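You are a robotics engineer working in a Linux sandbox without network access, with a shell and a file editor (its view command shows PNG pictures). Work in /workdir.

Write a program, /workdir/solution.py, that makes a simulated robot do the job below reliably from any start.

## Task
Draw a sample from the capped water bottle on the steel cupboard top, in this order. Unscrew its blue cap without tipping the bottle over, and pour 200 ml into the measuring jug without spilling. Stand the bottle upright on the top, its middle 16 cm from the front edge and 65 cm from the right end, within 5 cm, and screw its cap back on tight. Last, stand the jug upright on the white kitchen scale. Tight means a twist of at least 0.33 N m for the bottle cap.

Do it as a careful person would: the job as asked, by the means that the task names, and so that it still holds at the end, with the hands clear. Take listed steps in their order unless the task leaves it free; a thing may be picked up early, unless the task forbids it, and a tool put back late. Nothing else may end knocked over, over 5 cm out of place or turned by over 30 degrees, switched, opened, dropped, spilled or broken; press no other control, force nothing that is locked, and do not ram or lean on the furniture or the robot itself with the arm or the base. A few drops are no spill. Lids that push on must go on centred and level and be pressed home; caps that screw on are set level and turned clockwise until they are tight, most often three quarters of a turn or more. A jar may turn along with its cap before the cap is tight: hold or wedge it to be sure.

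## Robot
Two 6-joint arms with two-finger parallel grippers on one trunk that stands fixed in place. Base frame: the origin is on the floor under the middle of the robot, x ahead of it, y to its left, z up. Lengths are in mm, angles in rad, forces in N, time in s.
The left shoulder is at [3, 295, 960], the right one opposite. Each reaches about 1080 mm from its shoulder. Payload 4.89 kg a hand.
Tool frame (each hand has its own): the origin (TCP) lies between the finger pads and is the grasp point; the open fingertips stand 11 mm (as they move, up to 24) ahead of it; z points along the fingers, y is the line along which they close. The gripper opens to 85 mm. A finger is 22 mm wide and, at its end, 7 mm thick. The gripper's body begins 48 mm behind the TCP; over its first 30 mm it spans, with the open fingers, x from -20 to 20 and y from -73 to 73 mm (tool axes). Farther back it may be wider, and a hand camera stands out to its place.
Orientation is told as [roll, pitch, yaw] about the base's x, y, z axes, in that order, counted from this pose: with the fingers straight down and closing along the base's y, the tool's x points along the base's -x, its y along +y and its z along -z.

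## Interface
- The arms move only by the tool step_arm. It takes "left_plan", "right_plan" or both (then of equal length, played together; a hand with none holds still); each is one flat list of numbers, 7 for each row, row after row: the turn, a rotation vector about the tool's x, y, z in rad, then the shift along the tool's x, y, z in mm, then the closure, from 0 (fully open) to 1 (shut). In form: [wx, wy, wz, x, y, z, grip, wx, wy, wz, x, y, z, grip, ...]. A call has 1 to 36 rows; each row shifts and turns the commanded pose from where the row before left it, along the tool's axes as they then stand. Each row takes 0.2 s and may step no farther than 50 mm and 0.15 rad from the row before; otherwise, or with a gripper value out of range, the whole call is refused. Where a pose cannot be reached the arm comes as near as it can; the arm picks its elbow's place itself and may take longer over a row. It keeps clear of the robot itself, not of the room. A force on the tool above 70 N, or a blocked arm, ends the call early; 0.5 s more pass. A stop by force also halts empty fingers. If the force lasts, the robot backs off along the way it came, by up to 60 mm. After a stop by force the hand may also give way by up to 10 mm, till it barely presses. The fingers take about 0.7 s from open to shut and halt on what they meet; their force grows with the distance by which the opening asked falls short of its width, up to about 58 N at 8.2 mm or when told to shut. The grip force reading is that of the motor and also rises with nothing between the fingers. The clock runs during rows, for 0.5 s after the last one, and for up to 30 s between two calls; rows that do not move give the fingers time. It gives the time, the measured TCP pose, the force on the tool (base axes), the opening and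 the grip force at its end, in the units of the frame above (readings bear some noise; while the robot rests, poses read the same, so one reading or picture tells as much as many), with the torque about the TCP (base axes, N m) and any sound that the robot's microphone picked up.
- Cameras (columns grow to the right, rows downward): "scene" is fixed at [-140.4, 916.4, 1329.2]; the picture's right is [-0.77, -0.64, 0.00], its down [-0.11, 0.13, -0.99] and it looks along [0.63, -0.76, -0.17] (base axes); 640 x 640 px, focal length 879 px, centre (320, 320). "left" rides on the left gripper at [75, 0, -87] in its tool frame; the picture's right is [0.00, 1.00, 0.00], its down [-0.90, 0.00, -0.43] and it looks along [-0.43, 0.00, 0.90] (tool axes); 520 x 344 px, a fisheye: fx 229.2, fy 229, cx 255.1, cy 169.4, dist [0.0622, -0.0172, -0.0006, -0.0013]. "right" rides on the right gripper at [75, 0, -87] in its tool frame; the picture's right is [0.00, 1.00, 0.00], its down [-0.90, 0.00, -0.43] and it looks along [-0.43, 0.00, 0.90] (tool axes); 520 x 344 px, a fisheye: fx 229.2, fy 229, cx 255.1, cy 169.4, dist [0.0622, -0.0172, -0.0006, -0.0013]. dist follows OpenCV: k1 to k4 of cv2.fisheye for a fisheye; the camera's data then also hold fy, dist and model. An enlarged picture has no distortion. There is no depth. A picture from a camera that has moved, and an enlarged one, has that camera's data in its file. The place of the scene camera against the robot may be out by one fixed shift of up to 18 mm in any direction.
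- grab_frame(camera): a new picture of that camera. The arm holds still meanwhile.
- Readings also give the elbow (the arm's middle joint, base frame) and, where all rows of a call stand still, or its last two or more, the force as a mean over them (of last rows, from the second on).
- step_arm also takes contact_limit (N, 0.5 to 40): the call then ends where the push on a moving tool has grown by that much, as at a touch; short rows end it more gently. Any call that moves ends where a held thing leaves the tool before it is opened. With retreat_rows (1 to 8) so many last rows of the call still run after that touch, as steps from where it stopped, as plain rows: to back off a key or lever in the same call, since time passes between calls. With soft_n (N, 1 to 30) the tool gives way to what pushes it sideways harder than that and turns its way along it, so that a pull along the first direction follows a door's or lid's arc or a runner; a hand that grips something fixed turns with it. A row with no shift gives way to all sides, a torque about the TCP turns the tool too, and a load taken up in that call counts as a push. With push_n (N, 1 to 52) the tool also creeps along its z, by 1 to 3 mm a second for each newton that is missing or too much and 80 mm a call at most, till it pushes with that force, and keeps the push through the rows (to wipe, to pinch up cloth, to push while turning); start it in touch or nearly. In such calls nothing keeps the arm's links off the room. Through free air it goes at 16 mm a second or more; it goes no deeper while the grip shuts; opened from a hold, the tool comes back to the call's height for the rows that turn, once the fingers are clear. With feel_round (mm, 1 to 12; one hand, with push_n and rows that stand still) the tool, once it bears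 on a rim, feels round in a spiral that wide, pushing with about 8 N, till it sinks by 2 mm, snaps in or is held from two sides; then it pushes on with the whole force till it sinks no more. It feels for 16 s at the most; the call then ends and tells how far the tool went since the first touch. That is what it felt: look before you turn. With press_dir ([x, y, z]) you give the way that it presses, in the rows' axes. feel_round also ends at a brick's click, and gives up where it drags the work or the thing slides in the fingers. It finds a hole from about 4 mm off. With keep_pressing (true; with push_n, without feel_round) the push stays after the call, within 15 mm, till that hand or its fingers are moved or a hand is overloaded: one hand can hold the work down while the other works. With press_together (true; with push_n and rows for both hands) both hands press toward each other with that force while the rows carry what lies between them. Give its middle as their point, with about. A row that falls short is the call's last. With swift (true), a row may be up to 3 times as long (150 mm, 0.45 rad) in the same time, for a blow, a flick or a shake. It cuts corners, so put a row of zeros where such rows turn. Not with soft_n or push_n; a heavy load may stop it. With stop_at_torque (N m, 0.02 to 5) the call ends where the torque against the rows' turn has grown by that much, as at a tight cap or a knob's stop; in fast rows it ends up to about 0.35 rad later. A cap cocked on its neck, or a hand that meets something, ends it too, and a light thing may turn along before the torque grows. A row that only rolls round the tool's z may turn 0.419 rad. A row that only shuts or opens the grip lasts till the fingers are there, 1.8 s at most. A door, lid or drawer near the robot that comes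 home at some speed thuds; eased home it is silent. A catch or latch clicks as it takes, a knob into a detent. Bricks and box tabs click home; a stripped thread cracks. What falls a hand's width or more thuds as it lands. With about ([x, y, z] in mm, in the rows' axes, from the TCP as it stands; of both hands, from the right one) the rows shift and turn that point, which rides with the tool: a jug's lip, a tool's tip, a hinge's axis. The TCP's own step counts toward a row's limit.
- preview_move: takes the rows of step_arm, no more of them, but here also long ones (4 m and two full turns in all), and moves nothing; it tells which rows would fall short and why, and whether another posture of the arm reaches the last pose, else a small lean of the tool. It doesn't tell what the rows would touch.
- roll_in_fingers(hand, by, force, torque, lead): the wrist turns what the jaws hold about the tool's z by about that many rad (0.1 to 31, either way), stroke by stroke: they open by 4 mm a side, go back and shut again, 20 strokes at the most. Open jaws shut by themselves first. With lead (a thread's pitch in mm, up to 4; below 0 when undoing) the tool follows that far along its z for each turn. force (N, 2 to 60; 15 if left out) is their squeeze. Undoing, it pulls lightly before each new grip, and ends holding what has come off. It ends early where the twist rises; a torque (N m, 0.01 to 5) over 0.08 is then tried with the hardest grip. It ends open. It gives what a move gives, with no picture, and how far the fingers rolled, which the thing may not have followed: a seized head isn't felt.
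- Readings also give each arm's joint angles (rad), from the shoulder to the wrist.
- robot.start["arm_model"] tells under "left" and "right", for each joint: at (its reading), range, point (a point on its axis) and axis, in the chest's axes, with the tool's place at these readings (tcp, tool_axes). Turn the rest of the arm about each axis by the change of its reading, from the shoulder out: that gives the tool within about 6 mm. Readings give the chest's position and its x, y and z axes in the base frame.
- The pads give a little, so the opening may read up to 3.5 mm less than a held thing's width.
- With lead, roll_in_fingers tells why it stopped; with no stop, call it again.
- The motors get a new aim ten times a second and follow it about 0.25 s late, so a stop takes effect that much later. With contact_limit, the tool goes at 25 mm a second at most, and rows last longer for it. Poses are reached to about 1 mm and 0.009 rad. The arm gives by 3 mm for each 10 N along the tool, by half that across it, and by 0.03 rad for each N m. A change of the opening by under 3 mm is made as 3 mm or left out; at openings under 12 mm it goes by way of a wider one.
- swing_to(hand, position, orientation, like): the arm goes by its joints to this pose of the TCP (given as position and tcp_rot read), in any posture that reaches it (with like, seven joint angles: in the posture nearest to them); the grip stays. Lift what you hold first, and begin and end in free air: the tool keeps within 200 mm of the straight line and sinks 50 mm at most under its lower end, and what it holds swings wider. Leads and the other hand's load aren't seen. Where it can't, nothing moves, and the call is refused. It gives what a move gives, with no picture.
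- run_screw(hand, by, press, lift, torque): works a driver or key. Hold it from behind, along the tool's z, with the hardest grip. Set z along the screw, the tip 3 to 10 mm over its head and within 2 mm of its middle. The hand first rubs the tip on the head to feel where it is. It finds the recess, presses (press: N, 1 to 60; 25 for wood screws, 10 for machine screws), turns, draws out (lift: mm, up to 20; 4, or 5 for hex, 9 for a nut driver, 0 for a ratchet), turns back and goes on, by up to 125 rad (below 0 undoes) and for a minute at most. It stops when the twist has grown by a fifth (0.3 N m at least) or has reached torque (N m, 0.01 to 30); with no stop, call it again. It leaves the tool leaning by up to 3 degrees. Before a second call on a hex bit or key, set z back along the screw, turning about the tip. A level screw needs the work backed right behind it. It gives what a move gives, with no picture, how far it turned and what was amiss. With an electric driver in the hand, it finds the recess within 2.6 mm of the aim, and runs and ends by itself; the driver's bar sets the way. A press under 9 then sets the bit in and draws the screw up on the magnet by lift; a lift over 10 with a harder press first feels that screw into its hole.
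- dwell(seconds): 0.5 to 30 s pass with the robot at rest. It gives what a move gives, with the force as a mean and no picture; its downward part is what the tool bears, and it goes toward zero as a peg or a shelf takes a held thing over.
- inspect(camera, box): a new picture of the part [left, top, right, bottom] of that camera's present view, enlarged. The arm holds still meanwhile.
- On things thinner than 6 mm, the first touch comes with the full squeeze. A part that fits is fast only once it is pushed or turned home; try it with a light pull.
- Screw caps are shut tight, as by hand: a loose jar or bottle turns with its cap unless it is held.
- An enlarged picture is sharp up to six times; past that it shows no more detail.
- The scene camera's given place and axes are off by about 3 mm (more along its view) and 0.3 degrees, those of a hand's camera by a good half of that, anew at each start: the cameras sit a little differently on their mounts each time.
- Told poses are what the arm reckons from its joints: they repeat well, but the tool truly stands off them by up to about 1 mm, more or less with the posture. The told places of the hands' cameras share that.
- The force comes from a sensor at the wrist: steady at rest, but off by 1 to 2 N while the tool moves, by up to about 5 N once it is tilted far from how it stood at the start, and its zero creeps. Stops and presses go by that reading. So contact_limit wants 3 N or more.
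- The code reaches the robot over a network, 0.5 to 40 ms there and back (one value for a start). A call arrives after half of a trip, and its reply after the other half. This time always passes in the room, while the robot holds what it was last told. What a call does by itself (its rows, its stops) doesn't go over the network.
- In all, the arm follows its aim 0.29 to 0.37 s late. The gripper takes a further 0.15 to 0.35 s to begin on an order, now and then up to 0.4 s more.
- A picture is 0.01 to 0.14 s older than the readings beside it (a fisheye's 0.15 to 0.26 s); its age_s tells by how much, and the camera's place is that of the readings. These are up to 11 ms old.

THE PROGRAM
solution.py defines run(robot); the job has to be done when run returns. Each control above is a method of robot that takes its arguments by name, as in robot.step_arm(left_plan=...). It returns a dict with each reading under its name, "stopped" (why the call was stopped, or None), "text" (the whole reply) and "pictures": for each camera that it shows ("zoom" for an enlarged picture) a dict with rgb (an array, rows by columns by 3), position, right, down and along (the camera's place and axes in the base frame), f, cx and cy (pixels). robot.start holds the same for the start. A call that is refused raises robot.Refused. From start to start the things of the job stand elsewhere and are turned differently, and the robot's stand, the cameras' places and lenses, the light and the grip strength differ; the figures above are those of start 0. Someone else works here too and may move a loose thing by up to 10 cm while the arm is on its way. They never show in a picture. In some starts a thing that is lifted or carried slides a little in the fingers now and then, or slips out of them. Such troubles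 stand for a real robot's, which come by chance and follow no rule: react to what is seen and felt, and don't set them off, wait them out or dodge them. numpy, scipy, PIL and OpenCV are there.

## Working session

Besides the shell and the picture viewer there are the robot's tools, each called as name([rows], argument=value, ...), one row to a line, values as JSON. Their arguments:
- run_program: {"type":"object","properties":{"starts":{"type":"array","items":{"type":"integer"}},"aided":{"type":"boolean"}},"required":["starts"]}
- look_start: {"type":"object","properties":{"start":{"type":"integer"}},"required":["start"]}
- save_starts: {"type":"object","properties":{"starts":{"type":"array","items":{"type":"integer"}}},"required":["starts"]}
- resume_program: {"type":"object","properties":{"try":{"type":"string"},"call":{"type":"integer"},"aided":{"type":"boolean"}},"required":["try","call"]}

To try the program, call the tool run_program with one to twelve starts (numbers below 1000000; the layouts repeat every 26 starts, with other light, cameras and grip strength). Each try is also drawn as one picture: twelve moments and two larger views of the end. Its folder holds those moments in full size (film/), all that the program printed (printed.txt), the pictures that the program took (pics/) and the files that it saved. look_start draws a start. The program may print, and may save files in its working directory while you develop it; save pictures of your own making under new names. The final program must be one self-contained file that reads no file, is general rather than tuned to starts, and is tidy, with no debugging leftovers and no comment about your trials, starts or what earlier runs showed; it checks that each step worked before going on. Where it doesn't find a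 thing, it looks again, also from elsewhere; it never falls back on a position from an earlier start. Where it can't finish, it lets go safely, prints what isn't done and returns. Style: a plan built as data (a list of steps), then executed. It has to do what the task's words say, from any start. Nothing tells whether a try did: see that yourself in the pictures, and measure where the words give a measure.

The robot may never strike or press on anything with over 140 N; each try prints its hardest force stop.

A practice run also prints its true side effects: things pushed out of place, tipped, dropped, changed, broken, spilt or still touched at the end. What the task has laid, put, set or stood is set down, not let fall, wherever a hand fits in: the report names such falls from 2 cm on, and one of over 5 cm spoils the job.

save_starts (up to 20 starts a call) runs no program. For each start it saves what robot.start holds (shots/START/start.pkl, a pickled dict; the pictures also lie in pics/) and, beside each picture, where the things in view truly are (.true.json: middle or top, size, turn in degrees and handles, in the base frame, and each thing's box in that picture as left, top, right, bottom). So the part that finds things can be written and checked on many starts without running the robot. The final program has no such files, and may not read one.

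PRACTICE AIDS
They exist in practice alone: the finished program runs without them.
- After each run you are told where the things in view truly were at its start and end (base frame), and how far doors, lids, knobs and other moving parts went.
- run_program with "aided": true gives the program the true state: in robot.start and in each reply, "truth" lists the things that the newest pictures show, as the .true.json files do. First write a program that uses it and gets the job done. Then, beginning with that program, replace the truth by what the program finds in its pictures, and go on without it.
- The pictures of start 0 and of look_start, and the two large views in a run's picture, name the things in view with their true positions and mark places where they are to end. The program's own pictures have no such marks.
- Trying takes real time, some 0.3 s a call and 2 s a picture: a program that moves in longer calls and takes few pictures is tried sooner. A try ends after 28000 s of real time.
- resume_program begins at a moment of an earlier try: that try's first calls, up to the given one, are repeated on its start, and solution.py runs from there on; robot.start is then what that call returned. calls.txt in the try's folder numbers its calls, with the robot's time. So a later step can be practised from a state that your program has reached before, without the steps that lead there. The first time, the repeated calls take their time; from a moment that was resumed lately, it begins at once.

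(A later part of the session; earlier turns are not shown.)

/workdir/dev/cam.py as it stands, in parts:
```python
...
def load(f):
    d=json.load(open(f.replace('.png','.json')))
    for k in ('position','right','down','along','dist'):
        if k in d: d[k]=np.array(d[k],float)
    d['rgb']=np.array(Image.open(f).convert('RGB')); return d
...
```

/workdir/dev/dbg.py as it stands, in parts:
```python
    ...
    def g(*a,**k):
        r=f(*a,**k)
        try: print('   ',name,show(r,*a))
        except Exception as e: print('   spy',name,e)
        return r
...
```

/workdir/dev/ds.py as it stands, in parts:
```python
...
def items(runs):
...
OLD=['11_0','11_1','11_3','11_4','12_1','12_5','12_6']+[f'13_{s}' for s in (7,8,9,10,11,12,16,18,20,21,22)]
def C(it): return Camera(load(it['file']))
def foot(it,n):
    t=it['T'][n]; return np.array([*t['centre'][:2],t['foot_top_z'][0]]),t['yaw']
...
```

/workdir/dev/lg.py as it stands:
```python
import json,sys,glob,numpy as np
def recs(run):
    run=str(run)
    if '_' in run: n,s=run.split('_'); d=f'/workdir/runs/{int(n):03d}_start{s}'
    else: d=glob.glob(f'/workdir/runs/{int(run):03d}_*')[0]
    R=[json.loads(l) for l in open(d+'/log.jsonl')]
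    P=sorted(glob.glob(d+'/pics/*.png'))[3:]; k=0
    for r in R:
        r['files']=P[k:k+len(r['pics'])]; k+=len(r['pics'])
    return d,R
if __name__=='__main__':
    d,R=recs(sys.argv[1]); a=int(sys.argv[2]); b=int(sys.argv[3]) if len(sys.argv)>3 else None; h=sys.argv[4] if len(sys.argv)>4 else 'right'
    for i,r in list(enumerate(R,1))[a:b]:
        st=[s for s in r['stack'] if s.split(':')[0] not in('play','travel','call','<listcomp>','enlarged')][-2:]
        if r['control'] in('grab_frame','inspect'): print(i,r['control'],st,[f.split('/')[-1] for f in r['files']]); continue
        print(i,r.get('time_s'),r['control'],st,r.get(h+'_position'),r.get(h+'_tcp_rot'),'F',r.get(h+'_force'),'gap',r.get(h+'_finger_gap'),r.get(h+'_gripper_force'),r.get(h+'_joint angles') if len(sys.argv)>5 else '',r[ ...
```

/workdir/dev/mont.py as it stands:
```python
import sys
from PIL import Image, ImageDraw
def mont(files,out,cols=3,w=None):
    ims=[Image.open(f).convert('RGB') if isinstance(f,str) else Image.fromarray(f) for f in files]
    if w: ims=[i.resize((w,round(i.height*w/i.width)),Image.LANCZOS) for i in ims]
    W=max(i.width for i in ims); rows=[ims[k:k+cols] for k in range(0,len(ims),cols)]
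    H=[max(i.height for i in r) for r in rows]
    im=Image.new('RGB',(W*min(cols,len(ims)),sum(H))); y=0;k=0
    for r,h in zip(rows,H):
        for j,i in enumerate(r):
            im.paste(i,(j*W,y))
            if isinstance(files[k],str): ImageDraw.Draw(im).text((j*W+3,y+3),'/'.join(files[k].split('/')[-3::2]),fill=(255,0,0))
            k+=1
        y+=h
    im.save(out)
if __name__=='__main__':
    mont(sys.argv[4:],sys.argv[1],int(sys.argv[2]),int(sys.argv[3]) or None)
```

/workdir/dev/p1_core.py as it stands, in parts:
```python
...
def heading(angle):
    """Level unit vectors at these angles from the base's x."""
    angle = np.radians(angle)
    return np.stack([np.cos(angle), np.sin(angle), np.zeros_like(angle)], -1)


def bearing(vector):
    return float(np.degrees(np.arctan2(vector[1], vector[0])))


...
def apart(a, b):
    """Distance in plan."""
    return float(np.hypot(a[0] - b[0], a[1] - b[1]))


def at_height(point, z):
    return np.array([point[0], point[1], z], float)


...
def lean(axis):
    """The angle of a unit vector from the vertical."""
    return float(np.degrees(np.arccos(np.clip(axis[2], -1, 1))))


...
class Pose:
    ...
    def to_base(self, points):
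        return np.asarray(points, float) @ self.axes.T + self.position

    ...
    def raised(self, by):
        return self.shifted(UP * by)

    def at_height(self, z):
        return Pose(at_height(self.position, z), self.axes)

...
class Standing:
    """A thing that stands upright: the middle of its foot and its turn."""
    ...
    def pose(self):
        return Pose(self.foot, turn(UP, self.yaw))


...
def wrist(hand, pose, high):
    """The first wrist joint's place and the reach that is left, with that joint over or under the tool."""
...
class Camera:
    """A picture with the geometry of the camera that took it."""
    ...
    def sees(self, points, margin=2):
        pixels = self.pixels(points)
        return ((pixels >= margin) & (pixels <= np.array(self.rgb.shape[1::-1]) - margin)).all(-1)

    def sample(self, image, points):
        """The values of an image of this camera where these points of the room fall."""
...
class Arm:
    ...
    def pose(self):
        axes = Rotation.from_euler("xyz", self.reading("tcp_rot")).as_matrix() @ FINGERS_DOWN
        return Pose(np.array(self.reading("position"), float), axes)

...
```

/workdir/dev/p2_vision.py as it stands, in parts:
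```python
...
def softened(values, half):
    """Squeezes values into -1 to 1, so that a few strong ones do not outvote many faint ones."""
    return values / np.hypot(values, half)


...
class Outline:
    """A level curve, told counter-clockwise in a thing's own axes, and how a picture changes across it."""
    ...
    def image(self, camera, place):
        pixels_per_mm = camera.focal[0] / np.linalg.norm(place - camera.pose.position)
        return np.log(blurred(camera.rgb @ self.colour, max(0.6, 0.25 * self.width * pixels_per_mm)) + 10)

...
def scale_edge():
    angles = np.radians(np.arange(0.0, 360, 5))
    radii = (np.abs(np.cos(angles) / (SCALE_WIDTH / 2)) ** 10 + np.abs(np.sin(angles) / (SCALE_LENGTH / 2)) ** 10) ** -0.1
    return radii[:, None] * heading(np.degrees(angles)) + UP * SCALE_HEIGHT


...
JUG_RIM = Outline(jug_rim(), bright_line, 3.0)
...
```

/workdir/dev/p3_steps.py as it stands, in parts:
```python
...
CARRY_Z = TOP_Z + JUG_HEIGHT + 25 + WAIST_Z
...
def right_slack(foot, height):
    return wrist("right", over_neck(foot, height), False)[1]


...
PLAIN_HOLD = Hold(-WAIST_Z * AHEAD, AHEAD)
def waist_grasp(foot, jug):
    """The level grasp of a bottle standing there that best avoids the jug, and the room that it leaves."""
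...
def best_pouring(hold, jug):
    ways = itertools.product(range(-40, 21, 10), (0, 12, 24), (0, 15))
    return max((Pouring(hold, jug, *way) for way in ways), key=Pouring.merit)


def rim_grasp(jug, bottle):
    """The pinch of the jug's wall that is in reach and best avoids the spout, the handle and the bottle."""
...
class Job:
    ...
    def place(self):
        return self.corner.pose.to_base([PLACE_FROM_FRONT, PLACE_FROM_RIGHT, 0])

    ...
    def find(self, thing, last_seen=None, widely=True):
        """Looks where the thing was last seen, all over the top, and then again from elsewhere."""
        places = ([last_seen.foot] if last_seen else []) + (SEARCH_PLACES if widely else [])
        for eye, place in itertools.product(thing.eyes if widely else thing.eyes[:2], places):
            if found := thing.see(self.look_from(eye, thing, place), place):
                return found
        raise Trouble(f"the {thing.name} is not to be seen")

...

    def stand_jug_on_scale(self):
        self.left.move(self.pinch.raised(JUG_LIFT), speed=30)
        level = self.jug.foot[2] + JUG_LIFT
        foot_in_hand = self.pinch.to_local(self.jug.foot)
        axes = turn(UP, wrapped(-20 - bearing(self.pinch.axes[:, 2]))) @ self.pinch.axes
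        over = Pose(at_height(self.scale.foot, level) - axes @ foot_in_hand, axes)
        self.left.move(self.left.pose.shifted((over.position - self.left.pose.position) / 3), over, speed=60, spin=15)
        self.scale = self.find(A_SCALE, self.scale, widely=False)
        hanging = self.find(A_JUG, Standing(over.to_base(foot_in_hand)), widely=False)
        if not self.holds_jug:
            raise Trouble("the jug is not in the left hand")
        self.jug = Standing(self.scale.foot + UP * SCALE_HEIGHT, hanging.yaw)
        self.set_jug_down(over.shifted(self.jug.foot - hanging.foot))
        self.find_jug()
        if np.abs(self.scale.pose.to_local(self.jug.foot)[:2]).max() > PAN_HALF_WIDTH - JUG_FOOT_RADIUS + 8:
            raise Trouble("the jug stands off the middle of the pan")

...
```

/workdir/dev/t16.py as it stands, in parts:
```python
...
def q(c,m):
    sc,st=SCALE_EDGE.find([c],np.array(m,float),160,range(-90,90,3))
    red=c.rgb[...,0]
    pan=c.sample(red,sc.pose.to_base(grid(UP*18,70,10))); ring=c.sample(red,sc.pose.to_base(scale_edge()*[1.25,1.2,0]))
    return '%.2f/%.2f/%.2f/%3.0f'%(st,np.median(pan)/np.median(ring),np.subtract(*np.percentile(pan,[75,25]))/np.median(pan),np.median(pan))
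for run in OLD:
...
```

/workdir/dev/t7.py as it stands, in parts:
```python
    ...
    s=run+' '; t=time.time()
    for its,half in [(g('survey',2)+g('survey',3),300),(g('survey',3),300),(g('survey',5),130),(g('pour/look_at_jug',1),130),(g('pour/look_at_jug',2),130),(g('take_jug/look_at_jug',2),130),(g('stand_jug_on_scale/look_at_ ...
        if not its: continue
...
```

```bash
cd /workdir/dev; python - <<'E'
import json,glob
exec(open('/workdir/dev/p1_core.py').read()+open('/workdir/dev/p2_vision.py').read()+open('/workdir/dev/p3_steps.py').read())
for s in range(26):
    T={}
    for f in glob.glob(f'/workdir/shots/{s}/pics/*.true.json'):
        for t in json.load(open(f))['things']: T[t['name']]=t
    t=T['measuring jug']; jug=Standing(at_height(t['centre'],900)-15*heading(t['yaw']),t['yaw']); b=at_height(T['capped water bottle']['centre'],900); pan=np.array(T['kitchen scale pan']['top']); place=at_height(pan+[35,-344,0],900)
    r=best_pouring(PLAIN_HOLD,jug); g=rim_grasp(jug,Standing(place))
    print(s,jug.foot[:2].round(),t['yaw'],'b',b[:2],round(right_slack(b,295)),round(waist_grasp(b,jug)[1]),'place',place[:2],round(right_slack(place,295)),round(waist_grasp(place,jug)[1]),'pour',r.yaw,r.spin,r.short,[round(wrist('left',p,True)[1]) for p in (r.pose(30).at_height(CARRY_Z),r.pose(45),r.pose(86))],'rim',[round(wrist('left',g.raised(u),False)[1]) for u in (0,45)],round(bearing(g.axes[:,2])),round(lean(g.axes[:,2])-90))
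E
```

```text
0 [1011.   28.] -178.0 b [752. -81.] 4 128 place [ 700. -150.] 65 209 pour -10 0 15 [23, 27, 37] rim [30, 19] -12 45
1 [839. -75.] -98.0 b [709. -91.] 39 50 place [ 700. -150.] 65 51 pour -10 0 0 [101, 112, 130] rim [109, 93] -57 55
2 [846.  15.] 18.0 b [685. -37.] 34 52 place [ 700. -100.] 48 59 pour -10 0 0 [139, 151, 166] rim [136, 121] -23 55
3 [896.   8.] 99.0 b [713. -94.] 37 92 place [ 700. -150.] 65 132 pour -10 0 0 [96, 100, 108] rim [61, 47] -43 55
4 [846. -10.] -14.0 b [696. -94.] 49 55 place [ 700. -150.] 65 82 pour -10 0 0 [127, 139, 155] rim [125, 110] -23 55
5 [969. -22.] -154.0 b [ 724. -130.] 41 110 place [ 700. -200.] 79 162 pour -10 0 0 [25, 29, 42] rim [49, 38] -2 45
6 [967.  49.] 5.0 b [732. -70.] 14 138 place [ 700. -150.] 65 211 pour -10 0 0 [54, 58, 69] rim [38, 24] -23 55
7 [923. -72.] 75.0 b [ 745. -124.] 24 73 place [ 700. -200.] 79 139 pour -10 0 0 [39, 36, 57] rim [36, 22] -67 55
8 [892. -52.] -115.0 b [ 718. -115.] 40 71 place [ 700. -200.] 79 100 pour -10 0 0 [73, 81, 97] rim [62, 46] -77 55
9 [800.  70.] 180.0 b [685. -69.] 47 50 place [ 700. -150.] 65 104 pour -10 0 0 [196, 212, 227] rim [197, 180] -23 55
10 [858.  17.] 23.0 b [700. -30.] 21 49 place [ 700. -100.] 48 67 pour -10 0 0 [130, 141, 156] rim [126, 110] -23 55
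11 [969.  33.] -86.0 b [714. -64.] 25 158 place [ 700. -150.] 65 206 pour -10 0 0 [47, 51, 61] rim [46, 32] -47 55
12 [949. -15.] 17.0 b [739. -71.] 9 95 place [ 700. -150.] 65 154 pour -10 0 0 [45, 50, 64] rim [33, 19] -23 55
13 [800.  70.] 180.0 b [748. -96.] 12 53 place [ 700. -150.] 65 104 pour -10 0 0 [196, 212, 227] rim [197, 180] -23 55
14 [973. -21.] 164.0 b [744. -64.] 3 89 place [ 700. -150.] 65 169 pour -10 0 0 [22, 26, 39] rim [39, 28] -22 45
15 [931. -12.] -38.0 b [ 741. -145.] 33 113 place [ 700. -200.] 79 178 pour -10 0 0 [60, 65, 80] rim [50, 36] -23 55
16 [1012.  -24.] 76.0 b [765. -88.] -4 144 place [ 700. -150.] 65 221 pour -20 24 15 [14, 16, 41] rim [28, 20] -69 28
17 [904. -24.] -93.0 b [760. -67.] -7 52 place [ 700. -150.] 65 121 pour -10 0 0 [77, 85, 99] rim [79, 64] -47 55
18 [800.  70.] 180.0 b [750. -77.] 4 41 place [ 700. -150.] 65 104 pour -10 0 0 [196, 212, 227] rim [197, 180] -23 55
19 [863.  47.] -117.0 b [700. -30.] 21 64 place [ 700. -100.] 48 69 pour -10 0 0 [139, 150, 163] rim [124, 108] 27 55
20 [1004.   51.] -95.0 b [ 766. -103.] 1 165 place [ 700. -150.] 65 246 pour -10 0 0 [23, 25, 36] rim [45, 33] -58 45
21 [950.  23.] 32.0 b [735. -96.] 21 117 place [ 750. -150.] 28 134 pour -10 0 0 [59, 64, 76] rim [53, 39] -13 55
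22 [935. -34.] -133.0 b [ 743. -148.] 32 73 place [ 750. -200.] 41 87 pour -10 0 0 [48, 54, 68] rim [36, 22] 17 55
23 [892.  -2.] 70.0 b [ 703. -100.] 46 95 place [ 700. -150.] 65 123 pour -10 0 0 [96, 95, 115] rim [75, 60] 27 55
24 [903.  48.] -98.0 b [717. -79.] 28 106 place [ 700. -150.] 65 149 pour -10 0 0 [107, 115, 127] rim [108, 92] -57 55
25 [917.  -9.] 11.0 b [ 694. -115.] 58 120 place [ 700. -200.] 79 163 pour -10 0 0 [73, 80, 94] rim [63, 49] -23 55
```

run_program(starts=[0,9])

```text
start 0: the program ran to its end; ended at 164 s after 97 calls; force stops 0; side effects: none; picture: runs/020_start0/film.png
truly, at the start (base frame, mm): capped water bottle middle [752.0, -81.0, 1017.0], turned -71.0 degrees; measuring jug middle [996.0, 27.0, 972.0], turned -178.0 degrees; packing cupboard top top [842.0, -100.0, 900.0], turned -90.0 degrees; kitchen scale pan top [665.0, 194.0, 918.0], turned 180.0 degrees; bottle cap middle [752.0, -81.0, 1130.0], turned -71.0 degrees
truly, at the end (base frame, mm): capped water bottle middle [752.0, -81.0, 1017.0], turned -71.0 degrees; measuring jug middle [658.0, 199.0, 990.0], turned 164.0 degrees; packing cupboard top top [842.0, -100.0, 900.0], turned -90.0 degrees; kitchen scale pan top [665.0, 194.0, 918.0], turned -180.0 degrees; kitchen scale tare button middle [610.0, 298.0, 919.0], slid to -0.0 (shut 0.0, open 2.0); kitchen scale middle [665.0, 212.0, 909.0], turned -180.0 degrees; bottle cap middle [752.0, -81.0, 1130.0], turned -71.0 degrees; sponge middle [688.0, 500.0, 916.0]
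truly, parts that move: kitchen scale tare button slides from 0 (shut) to 2 (open) mm: -0 at the start, -0 to -0 on the way, -0 at the end; descaler spray trigger turns from 0 (shut) to 20 (open) degrees: -0 at the start, -0 to -0 on the way, -0 at the end
], -40, np.float64(0.21))
    find ('JUG_RIM', [1007.7, 25.4, 900.0], -158, np.float64(0.44))
    find ('jug', [1007.7, 25.4, 900.0])
    find ('SCALE_EDGE', [1044.6, -149.9, 900.0], -3, np.float64(0.44))
    find ('SCALE_EDGE', [655.1, 13.7, 900.0], -90, np.float64(0.55))
    find ('SCALE_EDGE', [1019.6, 219.1, 900.0], -87, np.float64(0.57))
    find ('SCALE_EDGE', [661.0, 208.9, 900.0], 0, np.float64(0.84))
    find ('scale', [661.0, 190.9, 900.0])
    find ('bottle', [751.4, -81.0, 900.0])
== x 36.5 call 28
== take hold of the jug 41.0 call 30
    find ('SCALE_EDGE', [660.9, 208.2, 900.0], 0, np.float64(0.89))
    find ('scale', [661.0, 190.2, 900.0])
    find ('JUG_RIM', [1009.8, 27.5, 900.0], -179, np.float64(0.56))
    find ('jug', [1009.8, 27.5, 900.0])
    find ('JUG_RIM', [1009.6, 26.5, 900.0], -180, np.float64(0.59))
    find ('jug', [1009.6, 26.5, 900.0])
    feel ('left', False, [1019.2, 83.0, 1037.0])
== stand the jug on the scale 58.9 call 41
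    find ('SCALE_EDGE', [664.8, 210.2, 900.0], 0, np.float64(0.72))
    find ('scale', [664.9, 192.2, 900.0])
    find ('JUG_RIM', [654.0, 189.2, 940.0], -161, np.float64(0.27))
    find ('JUG_RIM', [657.4, 187.0, 940.0], -159, np.float64(0.3))
Trouble while trying to stand the jug on the scale: the jug is not to be seen.
    feel ('left', True, [1020.0, 83.9, 1044.3])
    find ('SCALE_EDGE', [661.9, 209.3, 900.0], 0, np.float64(0.88))
    find ('scale', [662.0, 191.3, 900.0])
    find ('JUG_RIM', [1030.4, 26.0, 900.0], -130, np.float64(0.43))
    find ('jug', [1030.4, 26.0, 900.0])
    find ('JUG_RIM', [1031.0, 27.6, 900.0], -169, np.float64(0.6))
    find ('jug', [1031.0, 27.6, 900.0])
    feel ('left', False, [1020.1, 82.3, 1037.5])
    find ('SCALE_EDGE', [664.8, 207.0, 900.0], 0, np.float64(0.72))
    find ('scale', [664.7, 189.0, 900.0])
    find ('JUG_RIM', [657.1, 188.5, 940.0], 165, np.float64(0.72))
    find ('jug', [657.1, 188.5, 940.0])
    feel ('left', True, [686.7, 245.2, 1058.4])
    find ('JUG_RIM', [668.7, 191.4, 918.0], 131, np.float64(0.61))
    find ('jug', [668.7, 191.4, 918.0])
== clear the hands 139.4 call 81
    find ('bottle', [750.1, -82.1, 900.0])
Trouble while trying to clear the hands: the bottle stands off its place.
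    find ('bottle', [750.4, -81.4, 900.0])
Trouble while trying to clear the hands: the bottle stands off its place.
    find ('bottle', [750.9, -81.3, 900.0])
Trouble while trying to clear the hands: the bottle stands off its place.
Not done: clear the hands.

start 9: the program ran to its end; ended at 167 s after 98 calls; force stops 0; side effects: none; picture: runs/020_start9/film.png
truly, at the start (base frame, mm): capped water bottle middle [685.0, -69.0, 1017.0], turned -26.0 degrees; measuring jug middle [785.0, 70.0, 972.0], turned 180.0 degrees; packing cupboard top top [842.0, -100.0, 900.0], turned -90.0 degrees; kitchen scale pan top [665.0, 194.0, 918.0], turned 180.0 degrees; bottle cap middle [685.0, -69.0, 1130.0], turned -26.0 degrees
truly, at the end (base frame, mm): capped water bottle middle [665.0, -107.0, 1018.0], turned 22.0 degrees; measuring jug middle [789.0, 66.0, 972.0], turned -179.0 degrees; packing cupboard top top [842.0, -100.0, 900.0], turned -90.0 degrees; kitchen scale pan top [665.0, 194.0, 918.0], turned 180.0 degrees; kitchen scale tare button middle [610.0, 298.0, 919.0], slid to -0.0 (shut 0.0, open 2.0); kitchen scale middle [665.0, 212.0, 909.0], turned 180.0 degrees; bottle cap middle [668.0, -113.0, 1131.0], turned 22.0 degrees; sponge middle [688.0, 500.0, 916.0]
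truly, parts that move: kitchen scale tare button slides from 0 (shut) to 2 (open) mm: -0 at the start, -0 to -0 on the way, -0 at the end
loat64(0.64))
    find ('scale', [626.4, -30.8, 900.0])
    find ('bottle', [678.2, -70.3, 900.0])
== x 18.4 call 14
== take hold of the jug 22.9 call 16
    find ('SCALE_EDGE', [623.0, -12.5, 900.0], -4, np.float64(0.6))
    find ('scale', [621.9, -30.5, 900.0])
    find ('JUG_RIM', [795.9, 67.9, 900.0], 180, np.float64(0.93))
    find ('jug', [795.9, 67.9, 900.0])
    find ('JUG_RIM', [796.2, 68.4, 900.0], -179, np.float64(0.84))
    find ('jug', [796.2, 68.4, 900.0])
    feel ('left', False, [815.3, 121.3, 1037.7])
== stand the jug on the scale 39.8 call 27
    find ('SCALE_EDGE', [457.2, -23.1, 900.0], 0, np.float64(0.73))
    find ('SCALE_EDGE', [780.9, 128.6, 900.0], -44, np.float64(0.56))
Trouble while trying to stand the jug on the scale: the scale is not to be seen.
    feel ('left', True, [815.6, 121.2, 1037.5])
    find ('SCALE_EDGE', [627.8, -10.3, 900.0], 0, np.float64(0.66))
    find ('scale', [627.9, -28.3, 900.0])
    find ('JUG_RIM', [797.0, 67.4, 900.0], 180, np.float64(0.93))
    find ('jug', [797.0, 67.4, 900.0])
    find ('JUG_RIM', [796.0, 66.4, 900.0], -178, np.float64(0.85))
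    find ('jug', [796.0, 66.4, 900.0])
    feel ('left', False, [816.3, 121.1, 1037.0])
    find ('SCALE_EDGE', [622.3, -11.4, 900.0], -3, np.float64(0.61))
    find ('scale', [623.4, 6.6, 900.0])
    find ('JUG_RIM', [627.9, -27.1, 940.0], -177, np.float64(0.58))
    find ('jug', [627.9, -27.1, 940.0])
    feel ('left', False, [641.2, 61.1, 1043.1])
Trouble while trying to stand the jug on the scale: the jug has met nothing to stand on.
    feel ('left', True, [817.2, 120.8, 1037.2])
    find ('SCALE_EDGE', [624.0, -9.7, 900.0], -3, np.float64(0.65))
    find ('scale', [623.0, -27.7, 900.0])
    find ('JUG_RIM', [544.7, -70.0, 918.0], -127, np.float64(0.19))
    find ('JUG_RIM', [798.6, 66.1, 900.0], -179, np.float64(0.72))
    find ('jug', [798.6, 66.1, 900.0])
    find ('JUG_RIM', [797.5, 66.4, 900.0], -179, np.float64(0.85))
    find ('jug', [797.5, 66.4, 900.0])
    feel ('left', False, [817.9, 120.3, 1036.9])
    find ('SCALE_EDGE', [620.8, -9.4, 900.0], 0, np.float64(0.59))
    find ('scale', [620.8, 8.6, 900.0])
    find ('JUG_RIM', [622.9, -26.6, 940.0], -173, np.float64(0.51))
    find ('jug', [622.9, -26.6, 940.0])
    feel ('left', False, [638.3, 62.0, 1043.5])
Trouble while trying to stand the jug on the scale: the jug has met nothing to stand on.
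    feel ('left', True, [818.6, 119.5, 1037.6])
Not done: stand the jug on the scale; clear the hands.
```

```bash
cd /workdir/dev; head -12 ../runs/020_start0/printed.txt; python - <<'E'
from ds import *
import glob
a=sorted(glob.glob('/workdir/runs/020_start0/pics/*zoom.png')); b=sorted(glob.glob('/workdir/runs/020_start9/pics/*zoom.png'))
print(len(a),len(b))
mont(a[:24]+a[-1:]+b[:10],'/tmp/a.png',7,230)
E
```

```text
== find the things on the top 0.0 call 0
    find ('TOP_CORNER', [540.6, -797.7, 900.0], 0, np.float64(0.9))
    find ('JUG_RIM', [1011.1, 25.9, 900.0], 168, np.float64(0.28))
    find ('JUG_RIM', [602.0, 43.8, 900.0], 141, np.float64(0.31))
    find ('JUG_RIM', [901.1, 102.2, 900.0], 79, np.float64(0.22))
    find ('JUG_RIM', [602.9, 148.4, 900.0], -36, np.float64(0.32))
    find ('JUG_RIM', [931.6, -296.0, 900.0], -6, np.float64(0.22))
    find ('JUG_RIM', [798.1, -397.6, 900.0], -40, np.float64(0.21))
    find ('JUG_RIM', [1007.7, 25.4, 900.0], -158, np.float64(0.44))
    find ('jug', [1007.7, 25.4, 900.0])
    find ('SCALE_EDGE', [1044.6, -149.9, 900.0], -3, np.float64(0.44))
    find ('SCALE_EDGE', [655.1, 13.7, 900.0], -90, np.float64(0.55))
28 22
```

View /tmp/a.png

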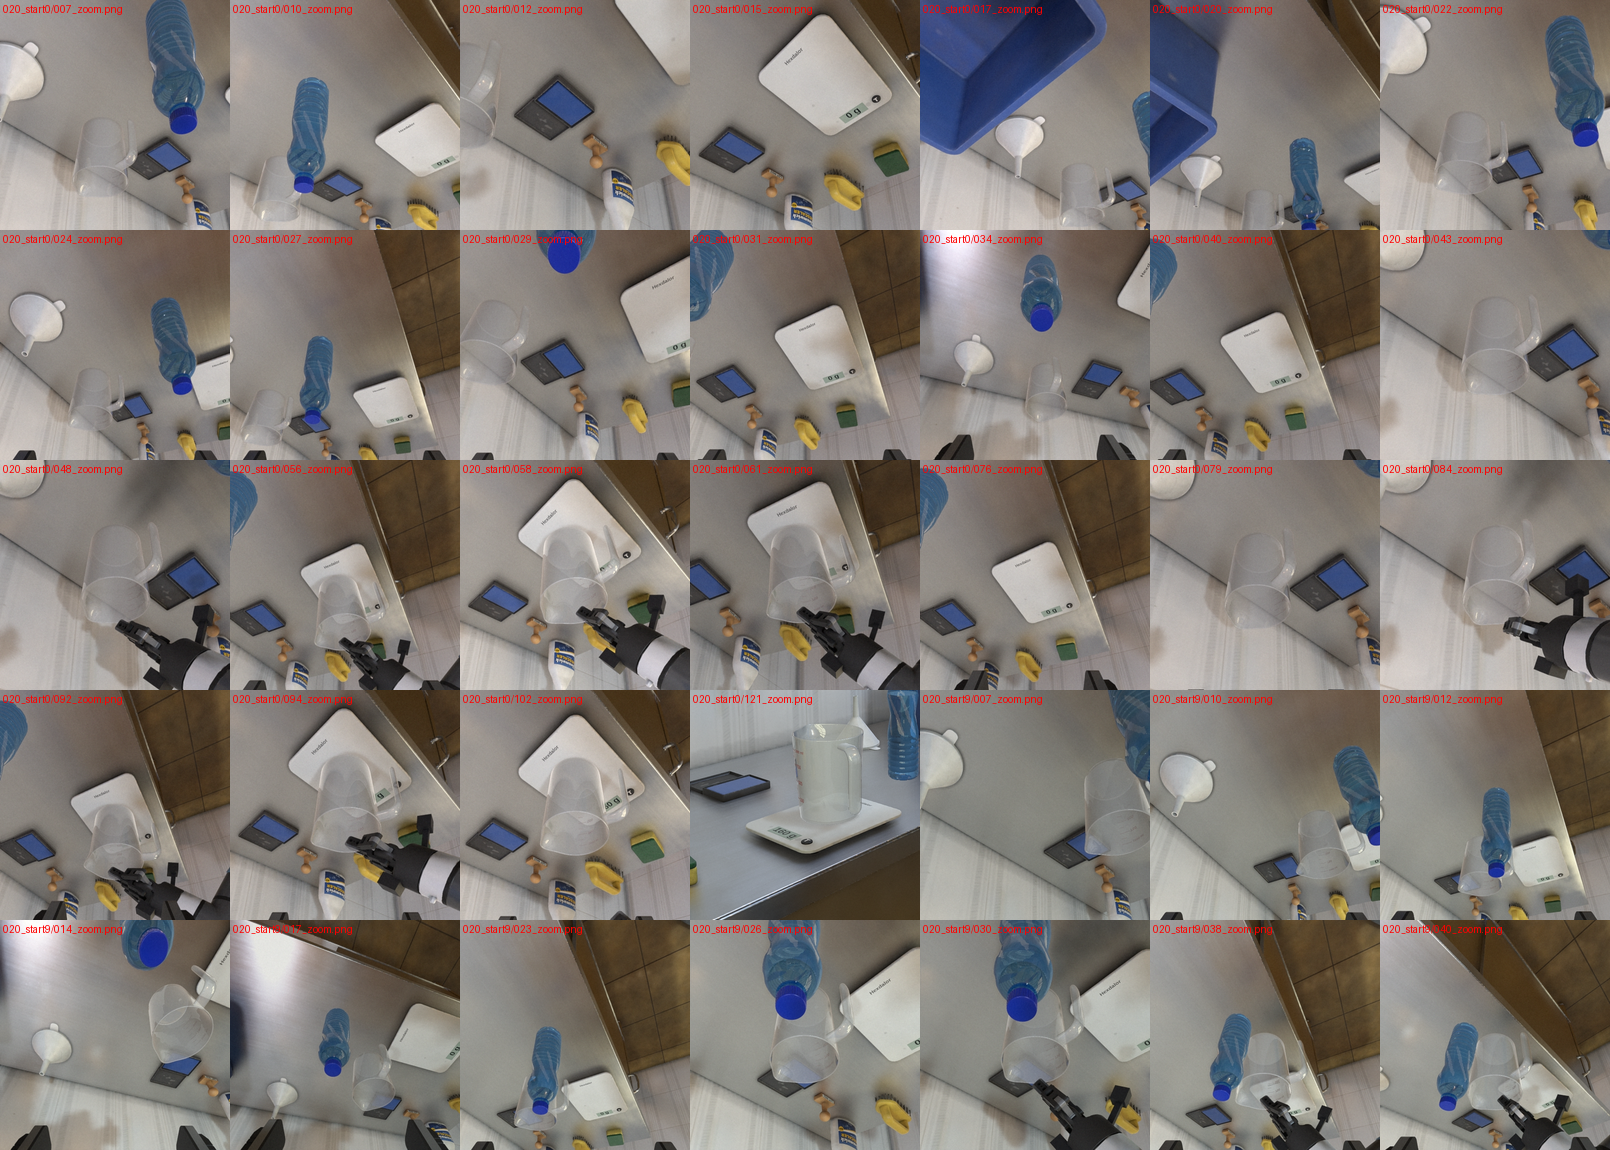

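```bash
cd /workdir/dev; cat > t17.py <<'E'
from ds import *
import glob
D=items(OLD)
def signed(i,o,u): return softened(i-np.minimum(o,u),0.2)
def signed2(i,o,u): return softened(i-(o+u)/2,0.15)
def signed3(i,o,u): return softened(i-u,0.15)
V=[Outline(scale_edge(),r,w,colour=(1,0,0)) for r,w in ((signed,4.),(signed2,4.),(signed3,4.),(signed3,6.))]
def q(c,m,pan):
    s=''
    for O in V:
        sc,st=O.find([c],np.array(m,float),160,range(-90,90,3)); e=apart(sc.foot,pan+[0,18,0])
        s+=' %.2f'%st+('(%2.0f)'%e if e<30 else '    ')
    return s
import io
T=[];F=[]
for run in OLD[::2]:
    I=[i for i in D if i['run']==run]; g=lambda n,k:[i for i in I if (i['name'],i['k'])==(n,k)]
    pan=np.array(I[0]['T']['kitchen scale pan']['top'])
    print(run,*[q(C(it),at_height(pan+[30,-40,0],900),pan) for it in g('survey',2)+g('stand_jug_on_scale',4)],'F',*[q(C(it),m,pan) for it,m in ((g('survey',4)[0],[850,-480,900]),(g('survey',4)[0],[650,-100,900]))],sep='|')
pan=np.array([665,194,918.])
for r,n,m in ((0,24,(900,-40)),(0,27,(700,-40)),(0,29,(900,190)),(0,31,(700,190)),(0,56,(660,190)),(0,58,(660,190)),(0,92,(660,190)),(9,12,(700,-40)),(9,23,(626,-30)),(9,38,(626,-30)),(9,17,(700,-40))):
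    print(r,n,q(Camera(load(f'/workdir/runs/020_start{r}/pics/{n:03d}_zoom.png')),[*m,900],pan))
E
python t17.py
```

```text
11_0| 0.77( 3) 0.77( 2) 0.80( 3) 0.79( 4)| 0.65( 3) 0.64( 2) 0.67( 3) 0.62( 3)|F| 0.48     0.45     0.54     0.61    | 0.38     0.37     0.43     0.50    
11_3| 0.72( 3) 0.71( 3) 0.75( 3) 0.74( 3)| 0.54( 1) 0.49( 1) 0.52( 1) 0.50( 2)|F| 0.44     0.44     0.51     0.59    | 0.37     0.37     0.42     0.49    
12_1| 0.83( 4) 0.83( 3) 0.85( 2) 0.84( 3)| 0.58( 4) 0.56( 4) 0.61( 2) 0.61( 2)|F| 0.54     0.49     0.60     0.63    | 0.38     0.38     0.42     0.50    
12_6| 0.72( 2) 0.71( 3) 0.74( 2) 0.73( 2)| 0.59( 6) 0.55( 5) 0.57( 5) 0.52( 5)|F| 0.47     0.49     0.53     0.60    | 0.31     0.31     0.36     0.42    
13_8| 0.80( 6) 0.78( 6) 0.84( 6) 0.82( 6)| 0.69( 2) 0.66( 1) 0.70( 1) 0.68( 0)|F| 0.43     0.37     0.49     0.57    | 0.35     0.35     0.39     0.46    
13_10| 0.64( 1) 0.64( 1) 0.68( 0) 0.68( 2)| 0.62( 5) 0.59( 4) 0.61( 2) 0.59( 1)|F| 0.46     0.47     0.52     0.58    | 0.29     0.28     0.31     0.35    
13_12| 0.80( 0) 0.80( 3) 0.84( 0) 0.83( 2)| 0.67( 5) 0.64( 5) 0.67( 2) 0.65( 2)|F| 0.51     0.51     0.58     0.63    | 0.32     0.31     0.36     0.42    
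13_18| 0.78( 4) 0.78( 4) 0.83( 5) 0.82( 6)|F| 0.50     0.47     0.56     0.61    | 0.35     0.34     0.40     0.46    
13_21| 0.88( 3) 0.88( 4) 0.91( 3) 0.90( 7)|F| 0.52     0.51     0.60     0.67    | 0.35     0.35     0.40     0.48    
0 24  0.37     0.34     0.37     0.39    
0 27  0.46     0.44     0.45     0.47    
0 29  0.40     0.38     0.42     0.43    
0 31  0.80( 5) 0.80( 4) 0.82( 5) 0.79( 4)
0 56  0.64( 5) 0.63( 4) 0.66( 5) 0.61( 5)
0 58  0.73( 5) 0.74( 4) 0.77( 6) 0.77( 7)
0 92  0.66( 4) 0.63( 3) 0.66( 4) 0.67( 4)
9 12  0.44     0.42     0.41     0.53    
9 23  0.42     0.37     0.41     0.41    
9 38  0.42     0.39     0.42     0.50    
9 17  0.45     0.45     0.48     0.54    
```

View /workdir/runs/020_start0/pics/121_zoom.png

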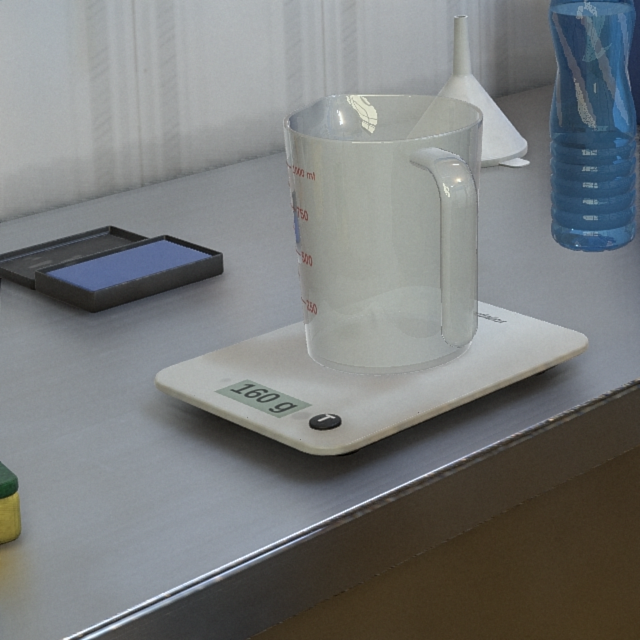

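```bash
cd /workdir/dev; cat > t18.py <<'E'
from ds import *
D=items(OLD)
def signed(i,o,u): return softened(i-np.minimum(o,u),0.2)
S=Outline(scale_edge(),signed,4.,colour=(1,0,0))
def sectors(O,c,st):
    pts=st.pose.to_base(O.points+np.array([-1,0,1])[:,None,None]*O.width*O.outward)
    r=O.response(*c.sample(O.image(c,st.foot),pts))*c.sees(pts[1]); return np.sort(r.reshape(8,-1).mean(1))
def q(c,m,pan):
    sc,st=S.find([c],np.array(m,float),160,range(-90,90,3)); e=apart(sc.foot,pan+[0,18,0]); r=sectors(S,c,sc)
    return ' %.2f/%.2f'%(st,r[:4].mean())+('*' if e<12 else ' ')
def j(c,m,f):
    sc,st=JUG_RIM.find([c],np.array(m,float),130,range(0,360,10)); e=apart(sc.foot,f); r=sectors(JUG_RIM,c,sc)
    return ' %.2f/%.2f'%(st,r[:4].mean())+('*' if e<12 else ' ')
for run in OLD:
    I=[i for i in D if i['run']==run]; g=lambda n,k:[i for i in I if (i['name'],i['k'])==(n,k)]
    pan=np.array(I[0]['T']['kitchen scale pan']['top']); f,y=foot(I[0],'measuring jug'); f=f-15*heading(y)
    print(run,*[q(C(it),at_height(pan+[30,-40,0],900),pan) for it in g('survey',2)+g('stand_jug_on_scale',4)],'F',*[q(C(it),m,pan) for it,m in ((g('survey',4)[0],[850,-480,900]),(g('survey',4)[0],[650,-100,900]))],' JUG',*[j(C(it),f,f) for it in g('survey',2)+g('survey',5)+g('pour/look_at_jug',2)+g('take_jug/look_at_jug',2)],'F',*[j(C(it),m,f) for it,m in ((g('survey',3)[0],[850,-280,900]),(g('survey',3)[0],[650,200,900]),(g('survey',3)[0],[620,-50,900]))],sep='')
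pan=np.array([665,194,918.]); L=lambda r,n:Camera(load(f'/workdir/runs/020_start{r}/pics/{n:03d}_zoom.png'))
print(*[q(L(r,n),[*m,900],pan) for r,n,m in ((0,24,(900,-40)),(0,27,(700,-40)),(0,29,(900,190)),(0,31,(700,190)),(0,56,(660,190)),(0,58,(660,190)),(0,92,(660,190)),(9,12,(700,-40)),(9,23,(626,-30)),(9,38,(626,-30)),(9,17,(700,-40)))])
print(*[j(L(r,n),[*m,900],[1011,28]) for r,n,m in ((0,7,(900,-40)),(0,10,(700,-40)),(0,12,(900,190)),(0,15,(700,190)),(0,17,(900,-270)),(0,20,(700,-270)),(0,22,(900,-40)),(0,43,(1000,20)),(0,48,(1000,20)))])
E
python t18.py
```

```text
11_0 0.77/0.58* 0.65/0.38*F 0.48/0.31  0.38/0.11  JUG 0.30/-0.00* 0.68/0.47* 0.62/0.42* 0.58/0.38*F 0.12/0.00  0.23/-0.04  0.17/0.00 
11_1 0.83/0.69*F 0.54/0.33  0.38/0.12  JUG 0.87/0.80* 0.93/0.90*F 0.14/0.00  0.19/-0.13  0.20/-0.08 
11_3 0.72/0.49* 0.54/0.18*F 0.44/0.28  0.37/0.10  JUG 0.63/0.50* 0.86/0.79* 0.89/0.83* 0.86/0.79*F 0.12/0.00  0.17/-0.10  0.23/-0.00 
11_4 0.75/0.53* 0.56/0.19*F 0.48/0.28  0.36/0.07  JUG 0.63/0.37* 0.73/0.50* 0.93/0.88* 0.92/0.87*F 0.14/0.00  0.21/-0.14  0.21/-0.08 
12_1 0.83/0.69* 0.58/0.23*F 0.54/0.33  0.38/0.12  JUG 0.87/0.80* 0.93/0.90* 0.84/0.73* 0.54/0.23*F 0.14/0.00  0.19/-0.13  0.20/-0.08 
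12_5 0.90/0.83* 0.66/0.38*F 0.39/0.17  0.33/0.11  JUG 0.75/0.59* 0.94/0.90* 0.94/0.92* 0.89/0.81*F 0.19/-0.12  0.25/-0.02  0.25/-0.01 
12_6 0.72/0.48* 0.59/0.27*F 0.47/0.29  0.31/0.06  JUG 0.74/0.59* 0.94/0.91* 0.94/0.90* 0.92/0.87*F 0.15/0.00  0.20/-0.07  0.20/-0.04 
13_7 0.85/0.74* 0.61/0.29*F 0.42/0.25  0.39/0.12  JUG 0.75/0.58* 0.80/0.63* 0.91/0.85* 0.58/0.33*F 0.16/-0.07  0.24/-0.01  0.20/0.05 
13_8 0.80/0.65* 0.69/0.44*F 0.43/0.27  0.35/0.13  JUG 0.72/0.61* 0.88/0.82* 0.90/0.85* 0.62/0.33*F 0.13/-0.09  0.25/-0.01  0.18/-0.07 
13_9 0.73/0.54* 0.59/0.24*F 0.50/0.30  0.29/0.10  JUG 0.87/0.82* 0.94/0.92* 0.92/0.88* 0.83/0.69*F 0.12/0.00  0.20/-0.13  0.36/0.07 
13_10 0.64/0.34* 0.62/0.33*F 0.46/0.29  0.29/0.02  JUG 0.67/0.58* 0.81/0.71* 0.90/0.84* 0.91/0.85*F 0.19/0.00  0.20/-0.05  0.18/-0.07 
13_11 0.77/0.57* 0.58/0.28*F 0.50/0.25  0.31/0.05  JUG 0.68/0.48* 0.94/0.91* 0.81/0.64* 0.52/0.33*F 0.14/0.00  0.24/-0.03  0.12/-0.03 
13_12 0.80/0.63* 0.67/0.40*F 0.51/0.34  0.32/0.06  JUG 0.73/0.57* 0.83/0.72* 0.95/0.93* 0.95/0.93*F 0.14/0.00  0.21/-0.10  0.18/-0.04 
13_16 0.74/0.52* 0.50/0.12 F 0.46/0.29  0.41/0.10  JUG 0.25/0.01* 0.83/0.74* 0.79/0.71* 0.60/0.40*F 0.12/0.00  0.24/-0.10  0.24/0.02 
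13_18 0.78/0.64*F 0.50/0.30  0.35/0.09  JUG 0.82/0.75* 0.79/0.67*F 0.11/0.00  0.17/-0.11  0.18/-0.05 
13_20 0.76/0.56* 0.63/0.34*F 0.49/0.30  0.42/0.08  JUG 0.38/0.06* 0.73/0.52* 0.71/0.48* 0.43/0.04*F 0.17/-0.01  0.25/-0.08  0.15/-0.06 
13_21 0.88/0.80*F 0.52/0.34  0.35/0.11  JUG 0.66/0.47* 0.90/0.84*F 0.13/0.00  0.26/-0.03  0.22/-0.11 
13_22 0.94/0.91* 0.73/0.50*F 0.45/0.16  0.32/0.08  JUG 0.89/0.85* 0.85/0.74* 0.94/0.91* 0.81/0.65*F 0.23/-0.13  0.27/0.04  0.20/0.01 
 0.37/0.12   0.46/0.17   0.40/0.18   0.80/0.63*  0.64/0.35*  0.73/0.49*  0.66/0.39*  0.44/0.16   0.42/0.16   0.42/0.16   0.45/0.18 
 0.28/-0.05*  0.31/0.07   0.22/-0.05   0.32/0.06   0.22/0.08   0.21/-0.03   0.44/0.23*  0.56/0.32*  0.59/0.40*
```

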